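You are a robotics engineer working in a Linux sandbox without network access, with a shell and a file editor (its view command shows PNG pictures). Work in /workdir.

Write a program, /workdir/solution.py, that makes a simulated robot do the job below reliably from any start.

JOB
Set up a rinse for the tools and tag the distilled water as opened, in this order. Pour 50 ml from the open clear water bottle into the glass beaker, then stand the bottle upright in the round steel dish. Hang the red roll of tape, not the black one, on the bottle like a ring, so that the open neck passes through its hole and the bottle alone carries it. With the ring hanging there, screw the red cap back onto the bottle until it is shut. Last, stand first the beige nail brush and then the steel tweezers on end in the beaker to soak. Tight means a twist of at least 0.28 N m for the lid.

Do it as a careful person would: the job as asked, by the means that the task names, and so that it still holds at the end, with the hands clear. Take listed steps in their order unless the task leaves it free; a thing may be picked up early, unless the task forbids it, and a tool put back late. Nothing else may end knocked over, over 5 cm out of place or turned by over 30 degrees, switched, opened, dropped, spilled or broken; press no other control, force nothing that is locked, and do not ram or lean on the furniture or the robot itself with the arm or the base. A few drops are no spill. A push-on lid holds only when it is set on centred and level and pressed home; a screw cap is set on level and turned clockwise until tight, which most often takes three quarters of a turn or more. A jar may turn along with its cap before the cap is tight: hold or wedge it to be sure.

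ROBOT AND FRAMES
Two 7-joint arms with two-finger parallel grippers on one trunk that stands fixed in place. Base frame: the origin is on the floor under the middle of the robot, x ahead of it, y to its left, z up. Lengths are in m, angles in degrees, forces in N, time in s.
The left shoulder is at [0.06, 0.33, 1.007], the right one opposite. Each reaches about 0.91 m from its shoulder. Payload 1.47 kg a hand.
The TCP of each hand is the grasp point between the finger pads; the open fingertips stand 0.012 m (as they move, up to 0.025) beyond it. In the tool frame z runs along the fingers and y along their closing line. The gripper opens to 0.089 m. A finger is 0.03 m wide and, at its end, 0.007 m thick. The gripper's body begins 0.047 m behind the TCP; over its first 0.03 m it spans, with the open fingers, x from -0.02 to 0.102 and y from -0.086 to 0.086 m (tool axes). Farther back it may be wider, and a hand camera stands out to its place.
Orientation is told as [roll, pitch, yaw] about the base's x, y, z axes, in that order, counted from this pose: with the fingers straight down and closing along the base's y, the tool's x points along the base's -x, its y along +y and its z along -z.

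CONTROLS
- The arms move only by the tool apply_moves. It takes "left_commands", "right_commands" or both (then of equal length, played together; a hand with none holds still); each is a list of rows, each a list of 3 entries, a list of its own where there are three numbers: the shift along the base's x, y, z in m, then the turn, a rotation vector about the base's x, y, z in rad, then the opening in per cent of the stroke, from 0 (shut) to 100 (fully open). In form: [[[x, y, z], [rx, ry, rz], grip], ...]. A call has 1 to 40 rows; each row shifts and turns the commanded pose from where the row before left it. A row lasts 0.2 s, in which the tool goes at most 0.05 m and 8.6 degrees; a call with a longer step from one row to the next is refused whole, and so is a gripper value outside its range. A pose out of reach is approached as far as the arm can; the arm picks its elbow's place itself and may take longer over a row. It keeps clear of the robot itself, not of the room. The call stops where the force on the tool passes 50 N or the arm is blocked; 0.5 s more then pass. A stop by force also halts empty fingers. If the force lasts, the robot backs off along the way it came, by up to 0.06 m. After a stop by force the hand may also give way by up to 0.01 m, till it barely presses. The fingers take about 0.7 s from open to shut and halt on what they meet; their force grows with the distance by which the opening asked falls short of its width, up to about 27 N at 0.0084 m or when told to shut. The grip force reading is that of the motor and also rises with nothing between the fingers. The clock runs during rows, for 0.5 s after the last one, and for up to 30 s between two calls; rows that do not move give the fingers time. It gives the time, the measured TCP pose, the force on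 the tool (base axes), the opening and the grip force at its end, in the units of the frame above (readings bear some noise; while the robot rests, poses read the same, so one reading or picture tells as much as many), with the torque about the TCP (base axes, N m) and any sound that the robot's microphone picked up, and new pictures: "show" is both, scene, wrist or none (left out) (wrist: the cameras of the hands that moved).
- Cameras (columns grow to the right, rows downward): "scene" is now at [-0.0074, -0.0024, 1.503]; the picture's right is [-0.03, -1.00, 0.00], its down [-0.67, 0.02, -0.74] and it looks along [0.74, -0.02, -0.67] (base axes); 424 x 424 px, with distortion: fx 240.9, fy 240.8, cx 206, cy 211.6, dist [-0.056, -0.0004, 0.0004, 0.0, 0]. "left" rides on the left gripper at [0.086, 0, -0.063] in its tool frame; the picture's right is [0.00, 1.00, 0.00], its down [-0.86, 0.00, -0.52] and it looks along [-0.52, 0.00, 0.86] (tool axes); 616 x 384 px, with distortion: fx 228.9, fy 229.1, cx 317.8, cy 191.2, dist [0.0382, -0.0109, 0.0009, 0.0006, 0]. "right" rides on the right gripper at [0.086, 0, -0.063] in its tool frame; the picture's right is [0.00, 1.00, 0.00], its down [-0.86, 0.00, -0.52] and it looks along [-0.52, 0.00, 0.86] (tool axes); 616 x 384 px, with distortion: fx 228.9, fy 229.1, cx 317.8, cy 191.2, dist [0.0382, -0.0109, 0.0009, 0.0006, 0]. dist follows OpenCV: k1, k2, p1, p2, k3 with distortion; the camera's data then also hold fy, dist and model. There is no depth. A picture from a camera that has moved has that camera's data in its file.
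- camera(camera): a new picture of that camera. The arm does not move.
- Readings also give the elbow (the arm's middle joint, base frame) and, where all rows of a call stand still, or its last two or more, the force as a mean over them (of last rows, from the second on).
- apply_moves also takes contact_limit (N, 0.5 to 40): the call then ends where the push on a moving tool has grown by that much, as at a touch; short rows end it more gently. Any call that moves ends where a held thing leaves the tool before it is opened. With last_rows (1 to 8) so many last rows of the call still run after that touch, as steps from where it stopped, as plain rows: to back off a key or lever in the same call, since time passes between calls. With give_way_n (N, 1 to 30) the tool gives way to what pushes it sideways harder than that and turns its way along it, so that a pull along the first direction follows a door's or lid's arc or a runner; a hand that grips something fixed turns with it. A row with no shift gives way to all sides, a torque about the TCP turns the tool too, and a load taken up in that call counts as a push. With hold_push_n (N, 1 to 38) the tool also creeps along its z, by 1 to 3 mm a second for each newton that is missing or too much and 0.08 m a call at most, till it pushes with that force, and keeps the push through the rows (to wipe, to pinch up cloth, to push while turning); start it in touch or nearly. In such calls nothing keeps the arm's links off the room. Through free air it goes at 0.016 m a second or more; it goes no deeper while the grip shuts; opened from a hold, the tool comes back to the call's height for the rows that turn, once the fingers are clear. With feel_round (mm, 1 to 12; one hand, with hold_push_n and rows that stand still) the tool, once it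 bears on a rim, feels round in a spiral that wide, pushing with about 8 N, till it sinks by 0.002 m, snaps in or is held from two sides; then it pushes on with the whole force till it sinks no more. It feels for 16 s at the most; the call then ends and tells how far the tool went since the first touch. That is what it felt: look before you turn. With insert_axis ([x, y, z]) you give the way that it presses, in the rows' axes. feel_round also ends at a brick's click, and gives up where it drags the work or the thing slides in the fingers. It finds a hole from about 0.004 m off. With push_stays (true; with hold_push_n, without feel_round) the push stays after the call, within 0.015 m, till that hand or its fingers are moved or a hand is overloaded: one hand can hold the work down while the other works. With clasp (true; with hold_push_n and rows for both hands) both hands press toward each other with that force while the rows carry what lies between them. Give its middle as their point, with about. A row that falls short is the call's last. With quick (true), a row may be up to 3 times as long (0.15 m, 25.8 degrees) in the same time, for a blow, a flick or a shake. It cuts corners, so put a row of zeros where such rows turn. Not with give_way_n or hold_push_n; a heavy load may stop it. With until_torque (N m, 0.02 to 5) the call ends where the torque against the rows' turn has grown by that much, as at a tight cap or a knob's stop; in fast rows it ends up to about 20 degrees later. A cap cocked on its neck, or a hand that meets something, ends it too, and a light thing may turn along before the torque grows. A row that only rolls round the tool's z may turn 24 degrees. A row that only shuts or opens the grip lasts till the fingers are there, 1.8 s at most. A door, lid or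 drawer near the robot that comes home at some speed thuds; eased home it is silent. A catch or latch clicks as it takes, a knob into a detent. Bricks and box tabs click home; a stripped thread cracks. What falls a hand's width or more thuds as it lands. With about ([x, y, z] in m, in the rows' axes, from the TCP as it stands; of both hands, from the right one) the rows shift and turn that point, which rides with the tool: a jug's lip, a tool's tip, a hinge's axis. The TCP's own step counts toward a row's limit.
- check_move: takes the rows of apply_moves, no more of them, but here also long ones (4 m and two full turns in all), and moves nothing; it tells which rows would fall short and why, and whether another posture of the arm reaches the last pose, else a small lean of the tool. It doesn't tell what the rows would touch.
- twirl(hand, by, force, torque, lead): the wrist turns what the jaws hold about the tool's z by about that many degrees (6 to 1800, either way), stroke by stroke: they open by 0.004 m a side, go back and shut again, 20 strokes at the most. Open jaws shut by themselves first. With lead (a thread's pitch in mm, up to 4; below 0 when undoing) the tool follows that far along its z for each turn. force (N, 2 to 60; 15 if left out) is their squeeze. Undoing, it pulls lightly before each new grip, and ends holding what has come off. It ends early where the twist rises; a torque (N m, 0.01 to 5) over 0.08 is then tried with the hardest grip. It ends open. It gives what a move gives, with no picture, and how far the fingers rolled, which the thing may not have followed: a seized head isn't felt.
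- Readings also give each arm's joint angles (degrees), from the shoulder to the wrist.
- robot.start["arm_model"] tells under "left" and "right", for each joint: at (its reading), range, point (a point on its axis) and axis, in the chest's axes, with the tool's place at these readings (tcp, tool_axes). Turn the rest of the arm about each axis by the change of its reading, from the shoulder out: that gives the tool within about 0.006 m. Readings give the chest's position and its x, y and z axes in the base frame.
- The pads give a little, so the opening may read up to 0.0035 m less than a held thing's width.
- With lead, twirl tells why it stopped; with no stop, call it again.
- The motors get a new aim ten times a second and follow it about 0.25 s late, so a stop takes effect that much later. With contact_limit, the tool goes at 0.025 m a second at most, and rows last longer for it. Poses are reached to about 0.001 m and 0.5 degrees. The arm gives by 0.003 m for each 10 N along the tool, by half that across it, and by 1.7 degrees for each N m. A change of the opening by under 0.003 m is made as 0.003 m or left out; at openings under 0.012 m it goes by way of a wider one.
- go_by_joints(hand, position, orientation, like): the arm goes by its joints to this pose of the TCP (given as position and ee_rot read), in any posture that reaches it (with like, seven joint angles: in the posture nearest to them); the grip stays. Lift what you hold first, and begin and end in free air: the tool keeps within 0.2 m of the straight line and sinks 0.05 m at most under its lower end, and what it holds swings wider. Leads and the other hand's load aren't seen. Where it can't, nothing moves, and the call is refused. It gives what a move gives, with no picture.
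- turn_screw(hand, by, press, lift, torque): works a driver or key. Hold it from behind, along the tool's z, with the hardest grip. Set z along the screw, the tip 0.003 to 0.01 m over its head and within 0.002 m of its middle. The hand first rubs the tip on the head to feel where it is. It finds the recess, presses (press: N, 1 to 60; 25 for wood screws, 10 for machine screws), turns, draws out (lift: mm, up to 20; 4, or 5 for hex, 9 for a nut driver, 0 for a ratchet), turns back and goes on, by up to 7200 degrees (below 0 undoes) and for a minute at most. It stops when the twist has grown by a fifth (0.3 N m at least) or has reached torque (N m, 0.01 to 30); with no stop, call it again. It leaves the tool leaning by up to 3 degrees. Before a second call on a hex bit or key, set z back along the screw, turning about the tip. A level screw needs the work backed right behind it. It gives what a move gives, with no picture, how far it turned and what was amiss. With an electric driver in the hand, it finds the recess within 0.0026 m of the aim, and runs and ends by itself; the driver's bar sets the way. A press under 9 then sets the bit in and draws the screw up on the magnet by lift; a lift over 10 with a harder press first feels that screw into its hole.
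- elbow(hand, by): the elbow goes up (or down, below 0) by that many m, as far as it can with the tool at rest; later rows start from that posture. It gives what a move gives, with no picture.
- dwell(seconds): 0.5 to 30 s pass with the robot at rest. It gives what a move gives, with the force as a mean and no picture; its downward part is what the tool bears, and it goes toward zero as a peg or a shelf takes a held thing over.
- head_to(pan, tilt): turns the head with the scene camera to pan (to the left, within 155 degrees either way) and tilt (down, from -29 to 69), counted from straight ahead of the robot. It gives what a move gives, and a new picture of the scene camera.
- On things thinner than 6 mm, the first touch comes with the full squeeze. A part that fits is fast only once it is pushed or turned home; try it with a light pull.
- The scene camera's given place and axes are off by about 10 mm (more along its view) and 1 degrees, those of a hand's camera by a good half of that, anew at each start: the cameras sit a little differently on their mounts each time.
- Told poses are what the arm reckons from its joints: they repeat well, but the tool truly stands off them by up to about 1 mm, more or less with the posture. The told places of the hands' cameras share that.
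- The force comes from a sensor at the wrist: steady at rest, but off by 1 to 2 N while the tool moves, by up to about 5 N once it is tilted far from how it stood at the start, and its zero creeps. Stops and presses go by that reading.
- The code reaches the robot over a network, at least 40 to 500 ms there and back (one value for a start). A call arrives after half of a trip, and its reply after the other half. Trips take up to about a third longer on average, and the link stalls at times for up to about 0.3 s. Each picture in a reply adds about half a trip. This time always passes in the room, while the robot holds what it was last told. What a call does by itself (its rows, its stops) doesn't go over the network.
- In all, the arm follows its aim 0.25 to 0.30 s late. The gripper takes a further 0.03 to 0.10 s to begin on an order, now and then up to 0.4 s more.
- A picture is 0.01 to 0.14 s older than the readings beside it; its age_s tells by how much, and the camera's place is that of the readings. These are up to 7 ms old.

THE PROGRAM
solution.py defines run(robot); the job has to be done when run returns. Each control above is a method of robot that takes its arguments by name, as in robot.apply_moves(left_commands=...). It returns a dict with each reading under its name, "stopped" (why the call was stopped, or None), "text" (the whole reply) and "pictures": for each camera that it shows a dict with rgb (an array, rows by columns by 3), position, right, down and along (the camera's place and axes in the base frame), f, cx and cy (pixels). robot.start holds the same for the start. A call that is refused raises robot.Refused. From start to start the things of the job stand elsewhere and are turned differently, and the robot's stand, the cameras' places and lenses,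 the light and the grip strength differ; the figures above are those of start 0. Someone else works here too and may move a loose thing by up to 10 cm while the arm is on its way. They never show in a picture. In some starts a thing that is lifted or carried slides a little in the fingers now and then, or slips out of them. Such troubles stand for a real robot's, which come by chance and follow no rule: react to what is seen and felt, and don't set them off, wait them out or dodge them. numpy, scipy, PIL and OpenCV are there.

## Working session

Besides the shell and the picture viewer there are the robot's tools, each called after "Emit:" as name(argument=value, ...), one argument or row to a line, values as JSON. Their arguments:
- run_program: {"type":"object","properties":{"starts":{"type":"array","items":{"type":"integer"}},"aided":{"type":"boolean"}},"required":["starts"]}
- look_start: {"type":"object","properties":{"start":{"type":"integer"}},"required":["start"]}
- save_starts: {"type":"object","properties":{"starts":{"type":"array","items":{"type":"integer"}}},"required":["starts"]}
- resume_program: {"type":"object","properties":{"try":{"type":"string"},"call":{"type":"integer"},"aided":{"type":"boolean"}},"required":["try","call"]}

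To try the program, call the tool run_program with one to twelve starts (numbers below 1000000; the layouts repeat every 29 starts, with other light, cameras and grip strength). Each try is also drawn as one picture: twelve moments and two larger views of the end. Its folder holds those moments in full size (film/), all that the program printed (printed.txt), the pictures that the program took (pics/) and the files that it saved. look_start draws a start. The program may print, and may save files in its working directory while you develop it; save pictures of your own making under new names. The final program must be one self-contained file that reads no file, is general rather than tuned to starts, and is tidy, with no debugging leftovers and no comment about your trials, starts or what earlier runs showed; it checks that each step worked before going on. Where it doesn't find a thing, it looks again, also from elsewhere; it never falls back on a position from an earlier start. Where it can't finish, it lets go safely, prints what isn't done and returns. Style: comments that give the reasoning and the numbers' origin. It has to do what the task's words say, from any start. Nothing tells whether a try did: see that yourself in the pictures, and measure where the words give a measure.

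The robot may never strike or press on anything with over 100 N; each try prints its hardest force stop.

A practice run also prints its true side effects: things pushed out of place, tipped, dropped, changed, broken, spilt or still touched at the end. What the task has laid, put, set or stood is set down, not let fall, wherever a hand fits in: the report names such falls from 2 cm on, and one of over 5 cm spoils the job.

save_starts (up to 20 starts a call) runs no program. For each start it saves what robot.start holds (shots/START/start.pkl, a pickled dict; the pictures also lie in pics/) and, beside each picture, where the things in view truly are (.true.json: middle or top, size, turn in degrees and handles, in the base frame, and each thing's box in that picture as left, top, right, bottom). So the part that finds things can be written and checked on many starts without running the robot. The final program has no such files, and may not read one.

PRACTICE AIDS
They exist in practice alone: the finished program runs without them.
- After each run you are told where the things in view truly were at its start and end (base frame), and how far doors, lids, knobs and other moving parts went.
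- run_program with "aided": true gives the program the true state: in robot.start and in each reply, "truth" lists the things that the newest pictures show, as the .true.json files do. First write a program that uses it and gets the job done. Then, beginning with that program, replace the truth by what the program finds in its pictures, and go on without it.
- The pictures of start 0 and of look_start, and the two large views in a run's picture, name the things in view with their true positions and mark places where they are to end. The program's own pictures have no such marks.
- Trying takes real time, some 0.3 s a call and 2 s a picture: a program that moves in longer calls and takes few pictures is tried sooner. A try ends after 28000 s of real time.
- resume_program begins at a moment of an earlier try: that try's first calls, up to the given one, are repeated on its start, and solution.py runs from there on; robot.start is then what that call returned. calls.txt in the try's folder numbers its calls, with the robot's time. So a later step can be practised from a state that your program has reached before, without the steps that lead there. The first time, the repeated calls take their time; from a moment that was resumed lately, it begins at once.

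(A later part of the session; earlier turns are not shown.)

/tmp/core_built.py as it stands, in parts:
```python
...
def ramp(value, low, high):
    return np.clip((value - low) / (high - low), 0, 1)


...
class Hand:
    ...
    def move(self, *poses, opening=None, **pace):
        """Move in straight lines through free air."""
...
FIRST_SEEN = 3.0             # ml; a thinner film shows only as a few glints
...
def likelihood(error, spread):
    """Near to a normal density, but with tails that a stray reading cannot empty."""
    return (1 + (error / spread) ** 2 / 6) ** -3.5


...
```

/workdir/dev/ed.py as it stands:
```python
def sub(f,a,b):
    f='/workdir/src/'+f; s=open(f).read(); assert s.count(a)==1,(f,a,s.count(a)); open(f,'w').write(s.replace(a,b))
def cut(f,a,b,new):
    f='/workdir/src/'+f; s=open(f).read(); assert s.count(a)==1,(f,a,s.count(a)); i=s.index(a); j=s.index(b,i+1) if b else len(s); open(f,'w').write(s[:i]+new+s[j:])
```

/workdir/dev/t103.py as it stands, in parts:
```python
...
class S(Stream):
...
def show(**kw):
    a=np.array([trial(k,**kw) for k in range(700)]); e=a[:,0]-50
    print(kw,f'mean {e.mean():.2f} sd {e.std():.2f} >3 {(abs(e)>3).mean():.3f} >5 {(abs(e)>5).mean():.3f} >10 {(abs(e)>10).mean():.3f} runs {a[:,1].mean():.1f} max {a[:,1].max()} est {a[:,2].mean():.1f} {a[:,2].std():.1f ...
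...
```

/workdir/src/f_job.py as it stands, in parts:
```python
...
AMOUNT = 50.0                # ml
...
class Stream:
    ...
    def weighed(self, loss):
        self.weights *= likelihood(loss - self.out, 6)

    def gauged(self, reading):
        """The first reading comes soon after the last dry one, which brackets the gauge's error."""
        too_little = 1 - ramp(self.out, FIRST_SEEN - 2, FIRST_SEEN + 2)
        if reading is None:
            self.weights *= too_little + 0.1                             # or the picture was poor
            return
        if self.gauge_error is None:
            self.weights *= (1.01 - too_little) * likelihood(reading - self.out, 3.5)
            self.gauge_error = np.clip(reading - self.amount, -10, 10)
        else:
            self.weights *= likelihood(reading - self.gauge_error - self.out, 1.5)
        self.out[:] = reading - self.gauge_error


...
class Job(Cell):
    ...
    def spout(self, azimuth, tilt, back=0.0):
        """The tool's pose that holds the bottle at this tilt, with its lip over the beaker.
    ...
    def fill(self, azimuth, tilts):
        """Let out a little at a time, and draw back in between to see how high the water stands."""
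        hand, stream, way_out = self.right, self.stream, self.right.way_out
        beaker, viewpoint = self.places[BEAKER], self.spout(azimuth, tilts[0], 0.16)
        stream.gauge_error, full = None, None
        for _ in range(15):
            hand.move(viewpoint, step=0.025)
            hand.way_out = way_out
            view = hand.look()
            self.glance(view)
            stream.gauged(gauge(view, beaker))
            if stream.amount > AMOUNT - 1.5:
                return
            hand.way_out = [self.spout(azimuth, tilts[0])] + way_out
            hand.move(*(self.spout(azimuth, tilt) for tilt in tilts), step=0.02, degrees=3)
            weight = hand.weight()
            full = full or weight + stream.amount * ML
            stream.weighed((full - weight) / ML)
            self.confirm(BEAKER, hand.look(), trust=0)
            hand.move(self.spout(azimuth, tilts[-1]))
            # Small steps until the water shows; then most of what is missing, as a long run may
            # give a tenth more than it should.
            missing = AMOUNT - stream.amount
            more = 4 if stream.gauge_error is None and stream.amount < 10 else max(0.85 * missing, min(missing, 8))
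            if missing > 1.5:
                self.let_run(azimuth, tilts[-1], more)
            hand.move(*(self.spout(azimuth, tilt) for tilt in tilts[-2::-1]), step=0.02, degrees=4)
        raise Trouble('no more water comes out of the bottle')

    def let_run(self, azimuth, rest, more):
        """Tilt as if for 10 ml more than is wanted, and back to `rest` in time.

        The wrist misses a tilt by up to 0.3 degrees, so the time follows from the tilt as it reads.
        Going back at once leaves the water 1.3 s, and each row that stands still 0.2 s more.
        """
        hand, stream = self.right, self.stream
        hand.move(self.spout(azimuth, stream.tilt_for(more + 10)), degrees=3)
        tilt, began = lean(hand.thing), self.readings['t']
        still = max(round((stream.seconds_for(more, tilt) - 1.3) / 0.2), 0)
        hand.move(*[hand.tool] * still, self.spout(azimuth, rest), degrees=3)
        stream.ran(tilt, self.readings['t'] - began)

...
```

```bash
cd /workdir/dev && export OMP_NUM_THREADS=1 OPENBLAS_NUM_THREADS=1 && cat > t104.py <<'E'
from t103 import *
def variant(floor,spread,jit=.07):
    class V(S):
        def weighed(s,loss): s.weights*=likelihood(loss-s.out,spread)
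        def gauged(s,reading):
            if reading is None: s.weights*=1-ramp(s.out,FIRST_SEEN-2,FIRST_SEEN+2)+floor
            else: S.gauged(s,reading)
    V.__name__=V.__qualname__=f'{floor},{spread}'; return V
k=dict(share=.8,extra=8,first=2.5,fh=8,fine=4,frac=1)
show(**k); show(**{**k,'fine':6}); show(**{**k,'stop':2}); show(**{**k,'fine':0})
for f,sp in ((.1,6),(.25,6),(.25,4),(.1,4)):
    show(**k,cls=variant(f,sp)); show(**k,blind=1,cls=variant(f,sp))
E
python3 t104.py | sed "s/'share': 0.8, 'extra': 8, 'first': 2.5, 'fh': 8,//"
```

```text
{ 'fine': 4, 'frac': 1} mean 0.02 sd 2.00 >3 0.136 >5 0.011 >10 0.000 runs 4.4 max 8.0 est 50.3 1.2 err -0.3 1.6
{ 'fine': 6, 'frac': 1} mean 0.13 sd 2.05 >3 0.139 >5 0.016 >10 0.000 runs 4.4 max 8.0 est 50.4 1.3 err -0.3 1.6
{ 'fine': 4, 'frac': 1, 'stop': 2} mean -0.35 sd 2.03 >3 0.150 >5 0.010 >10 0.000 runs 4.2 max 8.0 est 50.0 1.3 err -0.3 1.6
{ 'fine': 0, 'frac': 1} mean -0.10 sd 1.98 >3 0.124 >5 0.011 >10 0.000 runs 4.5 max 9.0 est 50.2 1.2 err -0.3 1.6
{ 'fine': 4, 'frac': 1, 'cls': <class '__main__.0.1,6'>} mean 0.02 sd 2.00 >3 0.136 >5 0.011 >10 0.000 runs 4.4 max 8.0 est 50.3 1.2 err -0.3 1.6
{ 'fine': 4, 'frac': 1, 'blind': 1, 'cls': <class '__main__.0.1,6'>} mean 3.47 sd 7.60 >3 0.663 >5 0.466 >10 0.179 runs 6.4 max 11.0 est 51.1 2.7 err 2.4 7.6
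{ 'fine': 4, 'frac': 1, 'cls': <class '__main__.0.25,6'>} mean -0.13 sd 1.98 >3 0.131 >5 0.010 >10 0.000 runs 4.5 max 9.0 est 50.4 1.2 err -0.5 1.6
{ 'fine': 4, 'frac': 1, 'blind': 1, 'cls': <class '__main__.0.25,6'>} mean 2.04 sd 7.42 >3 0.633 >5 0.417 >10 0.139 runs 6.4 max 12.0 est 50.2 1.9 err 1.9 7.5
{ 'fine': 4, 'frac': 1, 'cls': <class '__main__.0.25,4'>} mean -0.20 sd 2.02 >3 0.143 >5 0.014 >10 0.000 runs 4.5 max 9.0 est 50.3 1.2 err -0.5 1.7
{ 'fine': 4, 'frac': 1, 'blind': 1, 'cls': <class '__main__.0.25,4'>} mean 0.77 sd 7.24 >3 0.604 >5 0.393 >10 0.119 runs 6.3 max 12.0 est 50.0 1.8 err 0.8 7.3
{ 'fine': 4, 'frac': 1, 'cls': <class '__main__.0.1,4'>} mean 0.01 sd 1.99 >3 0.131 >5 0.013 >10 0.000 runs 4.4 max 9.0 est 50.4 1.2 err -0.3 1.7
{ 'fine': 4, 'frac': 1, 'blind': 1, 'cls': <class '__main__.0.1,4'>} mean 1.07 sd 7.35 >3 0.604 >5 0.421 >10 0.126 runs 6.3 max 12.0 est 50.1 1.9 err 0.9 7.4
```

```bash
cd /workdir/dev && export OMP_NUM_THREADS=1 OPENBLAS_NUM_THREADS=1 && cat > /tmp/e2.py <<'E'
from ed import *
cut('f_job.py','            # Small steps until the water shows','            hand.move(*(self.spout(azimuth, tilt) for tilt in tilts[-2::-1])','''            # Sips until the water shows; then four fifths of what is missing, as a run may give more.
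            unseen = stream.gauge_error is None and stream.amount < 10
            if stream.amount < AMOUNT - 1.5:
                self.let_run(azimuth, tilts[-1], 2.5 if unseen else 0.8 * (AMOUNT - stream.amount))
''')
sub('f_job.py','as if for 10 ml more','as if for 8 ml more'); sub('f_job.py','more + 10)','more + 8)')
sub('f_job.py','too_little + 0.1 ','too_little + 0.2 '); sub('f_job.py','loss - self.out, 6)','loss - self.out, 5)')
E
PYTHONPATH=. python3 /tmp/e2.py; cat fake.py; cat sm.sh all.sh
```

```text
# kinematic stand-in for the robot: tests planning and flow without rendering
from core import *
import traceback
def layout(i):
    T={}
    for c in ['scene','left','right']:
        for t in json.load(open(f'/workdir/shots/{i}/pics/000_{c}.true.json'))['things']: T[t['name']]=t
    P={}
    for k,n in NAMES.items():
        t=T.get(n,T.get('lab '+n))
        if t: P[k]=pose([*t.get('centre',t.get('top'))[:2],BENCH],turn(UP,t['yaw']*k.long))
    low=min(p[0,3] for k,p in P.items()); edge=0.45 if low<0.525 else 0.5 if low<0.575 else 0.55
    if CAP not in P:
        d=P[DISH][:3,3]; x=edge+0.08; P[CAP]=pose([x,d[1]-np.sqrt(max(0.14**2-(d[0]-x)**2,0)),BENCH])
    return P,edge
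class FakeView:
    def __init__(s,picture,eye,tool,width): s.eye=eye; s.tool=tool
    def without(s,b): return s
class Fake:
    class Refused(Exception): pass
    def __init__(s,i,moves=0,seed=0):
        s.start=st=pickle.load(open(f'/workdir/shots/{i}/start.pkl','rb')); s.P,s.edge=layout(i); s.rng=np.random.default_rng(seed*100+i)
        s.arm={h:Arm(st,h) for h in HANDS}; s.q={h:np.radians(st[h+'_joint angles']) for h in HANDS}; s.w={h:0.089 for h in HANDS}; s.held={h:None for h in HANDS}
        s.t=0; s.poured=0; pre=s.rng.choice(7,int(os.environ.get('R',0)),replace=False) if 'R' in os.environ else []
        for j in pre: s.shove(KINDS[j])
        s.notes=[]; s.movable=set(s.rng.choice(7,moves,replace=False)); s.ncalls=0; s.swings=0; s.fixed=set(); s.carry={}
    def tool(s,h): return s.arm[h].forward(s.q[h][None])[0][0]
    def reply(s,**kw):
        r=dict(t=s.t,stopped=None,text='',pictures={h:None for h in HANDS}); s.ncalls+=1
        for h in HANDS:
            T=s.tool(h); W=(2.25-s.poured*ML)*(s.held[h] is not None and s.held[h][0] is BOTTLE)
            r.update({h+'_position':T[:3,3],h+'_ee_rot':to_angles(T[:3,:3]),h+'_gripper_width':s.w[h],h+'_joint angles':np.degrees(s.q[h]),h+'_ft_force':np.array([0,0,-W+s.rng.normal()*.04]),h+'_torque':np.zeros(3),h+'_mean force':np.array([0,0,-W+s.rng.normal()*.012])})
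        r.update(kw); return r
    def shove(s,k,far=(.05,.1),spin=0,gap=.015,start=None):
        cols=lambda k,p:np.array([[*apply(p,x*X)[:2],r] for x,r,h in k.columns])
        for _ in range(300):
            p=shifted(s.P[k] if start is None else start,heading(s.rng.uniform(0,360))*s.rng.uniform(*far))@pose(axes=turn(UP,spin*s.rng.uniform(-180,180))); a=cols(k,p)
            if s.edge+k.radius*.6<p[0,3]<min(0.78,s.edge+0.3) and -0.52<p[1,3]<0.63 and all((np.linalg.norm(a[:,None,:2]-b[:,:2],axis=2)-a[:,2:]-b[:,2]).min()>gap for o,q in s.P.items() if o is not k for b in [cols(o,q)]): s.P[k]=p; break
    def tick(s,dt):
        s.t+=dt
        for h in HANDS:
            if s.held[h]:
                k=s.held[h][0]; s.P[k]=s.tool(h)@s.held[h][1]; b=placed(s.P[k],np.array(k.spheres))
                if k.long and apart(pose(b[:,:3].mean(0)),s.P[BEAKER])>.025: s.carry.setdefault(k.name[:2],[]).append((dt,(b[:,2]+b[:,3]).max()-BENCH,b[:,0].mean()-s.edge))
            for j in list(s.movable):
                k=KINDS[j]
                if k not in s.fixed and np.linalg.norm(s.tool(h)[:3,3]-s.P[k][:3,3])<0.27 and s.t>15:
                    s.movable.discard(j)
                    s.shove(k); s.notes.append('moved '+k.name)
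        s.poured+=max((lean(s.P[BOTTLE])-91.9)*27-s.poured,0)*(1-np.exp(-dt/3.6))
    def track(s,h,q,cmd,row):
        n=max(1,int(np.ceil(max(np.linalg.norm(row[0])/.03,np.linalg.norm(row[1])/.15)))); ok=True
        for _ in range(n):
            cmd=pose(cmd[:3,3]+np.array(row[0])/n,Rotation.from_rotvec(np.array(row[1])/n).as_matrix()@cmd[:3,:3]); qq,o=s.arm[h].solve(cmd[None],q[None],8); q=qq[0]; ok&=o[0]
        return q,cmd,ok
    def check_move(s,**kw):
        (key,rows),=kw.items(); h=key[:-9]; q=s.q[h]; cmd=s.tool(h); assert len(rows)<=40
        for row in rows:
            q,cmd,ok=s.track(h,q,cmd,row)
            if not ok: return {h+' hand would fall short':'x'}
        return {}
    def apply_moves(s,left_commands=None,right_commands=None,show=None,contact_limit=None,**kw):
        R={h:r for h,r in zip(HANDS,(left_commands,right_commands)) if r}; cmd={h:s.tool(h) for h in R}; n=len(list(R.values())[0]); assert n<=40
        for i in range(n):
            for h,rows in R.items():
                row=rows[i]; assert np.linalg.norm(row[0])<=.05 and np.linalg.norm(row[1])<=np.radians(8.6) and 0<=row[2]<=100,row
                s.q[h],cmd[h],ok=s.track(h,s.q[h],cmd[h],row); w=row[2]*STROKE/100
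                if w<s.w[h]-1e-6 and not s.held[h] and w<1e-6:
                    tip=backed(s.tool(h),-0.01)[:3,3]
                    for k,p in s.P.items():
                        if k in GRIPS and k not in s.fixed and sphere_gap(np.r_[tip,0][None],placed(p,np.array(k.spheres)))<0.015:
                            w=GRIPS[k].width
                            if not(k is BOTTLE and TAPE in s.fixed): s.held[h]=(k,inverse(s.tool(h))@p)
                            break
                    s.w[h]=w
                elif w>1e-6:
                    if s.held[h]: 
                        if s.P[s.held[h][0]][2,3]<.755 and lean(s.P[s.held[h][0]])<5: s.notes.append('laid '+s.held[h][0].name); s.P[s.held[h][0]][2,3]=BENCH
                        elif s.held[h][0] is not BOTTLE: s.fixed.add(s.held[h][0])
                        else: s.fixed|={DISH}; s.movable.discard(0)
                    s.held[h]=None; s.w[h]=w
                if s.held[h]: s.movable.discard(KINDS.index(s.held[h][0]))
            s.tick(0.2); d=(backed(s.tool('left'),-.025)[:3,3]-s.P[DISH][:3,3])
            if s.w['left']==0 and d[2]<.04 and .052<np.hypot(*d[:2])<.07: s.P[DISH]=shifted(s.P[DISH],unit(d*[1,1,0])*(np.hypot(*d[:2])-.052)); s.notes+=['laid dish']*('laid dish' not in s.notes)
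            if contact_limit and s.held[h]:
                k=s.held[h][0]; z=s.P[k][2,3]
                if z<({BOTTLE:.764,TAPE:.966,CAP:.991,NAIL_BRUSH:.81,STEEL_TWEEZERS:.814}[k] if apart(s.P[k],s.P[BEAKER if k.long else DISH])<.05 else BENCH)+.001: s.tick(.7); return s.reply(stopped='touch')
        s.tick(.7); return s.reply()
    def go_by_joints(s,hand,position,orientation,like): s.q[hand]=np.radians(like); s.tick(3); s.swings+=1; return s.reply()
    def camera(s,camera): s.tick(.3); return dict(t=s.t,pictures={h:None for h in HANDS})
    def dwell(s,seconds): s.tick(seconds+.3); return s.reply()
    def twirl(s,hand,**kw): s.tick(30); s.w[hand]=.0515; s.held[hand]=None; s.fixed.add(CAP); return s.reply(stopped='torque',**{'fingers rolled':300})
def simulate(i,moves=0,seed=0,verbose=False):
    F=Fake(i,moves,seed)
    def canon(k,p): return p if k.long or lean(p)>20 else pose(p[:3,3])
    def fit(kind,views,guess,spread,about=None,slack=0):
        p=F.P[kind]
        if np.linalg.norm(p[:3,3]-guess[:3,3])>0.014: return guess,0.
        return pose(p[:3,3],guess[:3,:3]),1.
    C.View=FakeView; C.calibrate=lambda v:1000; C.learn_wood=lambda v:None; C.bench_area=lambda v:np.array([[F.edge,-.55],[F.edge+.36,.7]])
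    C.fit=fit; C.refine=lambda k,v,g:fit(k,v,g,0); C.finds=lambda k,v,a,floor=BENCH:[(1,canon(k,F.P[k]))] if k in F.P and abs(F.P[k][2,3]-floor)<.02 else []; C.bench_map=lambda v,f,h,a:(np.ones(np.ceil((a[1]-a[0])/CELL).astype(int)[::-1],np.float32),None)
    out=[]; C.print=lambda *a:out.append(' '.join(map(str,a)))
    go=C.Cell.go
    def go2(self,hand,options,purpose):
        t0=time.time(); n=F.swings; t=F.t
        try: r=go(self,hand,options,purpose)
        finally:
            if verbose: print(f'  {hand.name} {purpose} cpu {time.time()-t0:.1f} t {F.t-t:.1f} swings {F.swings-n}',np.degrees(hand.posture).round(),hand.tool[:3,3])
        return r
    lift=C.Cell.lift; once=set()
    def lift2(self,hand,kind):
        lift(self,hand,kind)
        if kind not in once and kind.name[:3] in os.environ.get('P',''): once.add(kind); self.put_down(hand); raise Trouble('x')
    def lift3(self,hand,kind):
        lift2(self,hand,kind)
        if kind not in once and kind.name[:3] in os.environ.get('D',''):
            once.add(kind); F.held[hand.name]=None; F.w[hand.name]=0; F.shove(kind,(0,.16),1,0.0,at_height(pose(F.P[BEAKER if kind.long else DISH][:3,3]),BENCH)); F.P[kind]=at_height(F.P[kind],BENCH); hand.move(shifted(hand.tool,.03*UP))
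    C.Cell.lift=lift3
    C.Cell.go=go2; t0=time.time()
    try: C.run(F)
    except Exception: out.append(traceback.format_exc())
    C.Cell.go=go; C.Cell.lift=lift
    print(i,f'cpu {time.time()-t0:.0f} t {F.t:.0f} calls {F.ncalls} swings {F.swings} ml {F.poured:.0f}',*[] if os.environ.get('P') or os.environ.get('D') or os.environ.get('R') else [f'{k}: t{c[:,0].sum():.0f} risk {(c[:,0]*ramp(1.5*c[:,1]-.05-c[:,2],0,.2)).sum():.1f}' for k,c in F.carry.items() for c in [np.array(c)]],F.notes,[o for o in out if not o.startswith('poured') and not o.endswith(': x')],flush=True)
if __name__=='__main__':
    a=sys.argv[1:]; moves=int(os.environ.get('M',0))
    for i in (map(int,a) if a else range(29)): simulate(i,moves,int(os.environ.get('S',0)),len(a)==1)
# compact summary of a fake batch: counts of notes, and the first trouble of each failure
W=3000 sh all.sh > /tmp/all.txt; echo "laid: $(grep -o "'laid [a-z ]*'" /tmp/all.txt | sort | uniq -c | tr -s ' \n' ' ')  noway-but-done: $(grep "'done'\]" /tmp/all.txt | grep -c 'no free')"; grep -v "'done'\]" /tmp/all.txt | sed -E "s/ cpu.*\] \[/ /" | python3 -c "
import sys,re
for l in sys.stdin: print('   FAIL',l.split()[0],list(dict.fromkeys(re.findall(r': ([^\x27]*)',l)))[:4])"
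export OMP_NUM_THREADS=1 OPENBLAS_NUM_THREADS=1; cd /workdir/dev
(python3 fake.py $(seq 0 14) > /tmp/f1.txt & sleep 1; python3 fake.py $(seq 15 28) > /tmp/f2.txt; wait); cat /tmp/f1.txt /tmp/f2.txt | cut -c1-${W:-200}
```

```bash
cd /workdir && ls && wc -l src/* && cat build.sh && cat dev/wrap.py && cat dev/sm.sh dev/all.sh
```

```text
build.sh
dev
pics
runs
shots
solution.py
src
start0
tab.py
v
   141 src/a_base.py
   280 src/b_camera.py
   383 src/c_find.py
   353 src/d_arm.py
   555 src/e_hand.py
   528 src/f_job.py
  2240 total
#!/bin/sh
# ./build.sh dev -> with the logging wrapper; ./build.sh -> the final program
cd /workdir; cat src/*.py > solution.py
[ "$1" = dev ] && cat dev/wrap.py >> solution.py
python3 -c "import ast;ast.parse(open('/workdir/solution.py').read())"; wc -l solution.py


# ---- dev wrapper (not part of the final program)
import pickle as _pickle, sys as _sys, traceback as _tb, time as _time
_core_run, _core_fit, _core_candidates, _core_print = run, fit, candidates, print
_NAMES = {'distilled water bottle': 'bottle', 'beaker': 'beaker', 'parts dish': 'dish', 'insulating tape': 'red tape', 'lid': 'cap', 'nail brush': 'nail brush', 'tweezers': 'tweezers'}
_MID = {'bottle': 0.1215, 'beaker': 0.095, 'dish': 0.02, 'red tape': 0.0095, 'cap': 0.011, 'nail brush': 0.017, 'tweezers': 0.0045}
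_LOG = None
def _log(*a): _core_print(*a, file=_LOG, flush=True)
def _mm(v): return '(' + ','.join(f'{1000 * x:.1f}' for x in v) + ')'
def _who():
    f, names = _sys._getframe(2), []
    while f:
        n = f.f_code.co_name
        if n in ('run', '_core_run'): break
        if n not in ('call', 'command', 'play', '<listcomp>', '<genexpr>'): names.append(n)
        f = f.f_back
    return '/'.join(names[::-1])
class _Recorder:
    def __init__(s, robot):
        s.robot, s.start, s.Refused, s.n, s.calls, s.truth = robot, robot.start, robot.Refused, 0, [], {}
        s.black = None; s.keep('start', {}, robot.start)
    def keep(s, name, args, r):
        r = dict(r)
        if r.get('pictures'): r['pictures'] = {c: {k: v for k, v in p.items() if k != 'rgb'} for c, p in r['pictures'].items()}
        s.calls.append((name, args, r))
        T = r.get('truth') or []
        for t in (T['things'] if isinstance(T, dict) else T):
            n = _NAMES.get(t['name'])
            if n and r.get('pictures'):
                c = np.array(t.get('centre', t.get('top')))
                if n == 'beaker': c[2] += 0.091
                if n == 'dish': c[2] += 0.006
                if n == 'red tape':
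                    if s.black is None and t.get('yaw') == -90.0: s.black = c
                    if s.black is not None and np.linalg.norm(c - s.black) < 0.004: continue
                old = s.truth.get(n)
                if old is not None and np.linalg.norm(c - old[0]) > 0.0015 and name != 'start': _log(f'      TRUE {n} {_mm(old[0])} -> {_mm(c)} yaw {t.get("yaw")} tilt {t.get("tilt")}')
                s.truth[n] = (c, t.get('yaw'), t.get('tilt'), s.n)
    def __getattr__(s, name):
        def call(**args):
            s.n += 1
            try: r = getattr(s.robot, name)(**args)
            except s.Refused as e:
                s.calls.append((name, args, e.__class__.__name__ + str(e))); _log(s.n, _who(), name, 'REFUSED', e); raise
            h = args.get('hand') or ('left' if 'left_commands' in args else 'right'); info = ''
            if name == 'camera': info = args['camera']
            elif name == 'check_move': info = ' '.join(str(v) for k, v in r.items() if 'short' in k)[:300]
            elif name == 'dwell':
                z = from_angles(r['right_ee_rot'])[:, 2]
                info = f"{(np.array(r['right_torque']) + np.cross(LEVER * z, r['right_ft_force'])) @ np.cross(UP, z) / LEVER:.2f} {-r['right_mean force'][2]:.2f}"
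            else:
                R = from_angles(r[h + '_ee_rot'])
                info = f"{h[0]} {_mm(r[h + '_position'])} x^{np.degrees(np.arccos(np.clip(R[2, 0], -1, 1))):.1f} w{r[h + '_gripper_width'] * 1000:.1f} F{r[h + '_ft_force']} q{[round(a) for a in r[h + '_joint angles']]}".replace(', ', ',')
                if name == 'twirl': info += f" rolled {r.get('fingers rolled')} strokes {r.get('strokes')}"
            _log(s.n, f"{r.get('t', 0):.1f}", _who(), info, *(['STOP', r['stopped'][:140]] if r.get('stopped') else []), *[l for l in r.get('text', '').split('\n') if 'heard' in l])
            s.keep(name, args, r)
            return r
        return call
def run(robot):
    global _LOG, fit, candidates, print
    _LOG = open('log.txt', 'w'); rec = _Recorder(robot)
    def fit(kind, views, guess, *a, **k):
        place, support = _core_fit(kind, views, guess, *a, **k)
        mid = apply(place, _MID[kind.name] * UP); t = rec.truth.get(kind.name)
        _log(f'      fit {kind.name} {support:.2f} at {_mm(mid)} lean {lean(place):.1f} d{_mm(place[:3, 3] - guess[:3, 3])}' + (f' err {_mm(mid - t[0])}' + '?' * (t[3] != rec.n) if t else ''))
        return place, support
    def candidates(kind, *a, **k):
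        c = _core_candidates(kind, *a, **k); _log(f'      cand {kind.name}', [round(float(s), 2) for s, _ in c]); return c
    def print(*a): _core_print(*a); _log('>>>', *a)
    try: _core_run(rec)
    except Exception: _tb.print_exc(); _log(_tb.format_exc())
    _pickle.dump(rec.calls, open('calls.pkl', 'wb'))
# compact summary of a fake batch: counts of notes, and the first trouble of each failure
W=3000 sh all.sh > /tmp/all.txt; echo "laid: $(grep -o "'laid [a-z ]*'" /tmp/all.txt | sort | uniq -c | tr -s ' \n' ' ')  noway-but-done: $(grep "'done'\]" /tmp/all.txt | grep -c 'no free')"; grep -v "'done'\]" /tmp/all.txt | sed -E "s/ cpu.*\] \[/ /" | python3 -c "
import sys,re
for l in sys.stdin: print('   FAIL',l.split()[0],list(dict.fromkeys(re.findall(r': ([^\x27]*)',l)))[:4])"
export OMP_NUM_THREADS=1 OPENBLAS_NUM_THREADS=1; cd /workdir/dev
(python3 fake.py $(seq 0 14) > /tmp/f1.txt & sleep 1; python3 fake.py $(seq 15 28) > /tmp/f2.txt; wait); cat /tmp/f1.txt /tmp/f2.txt | cut -c1-${W:-200}
```

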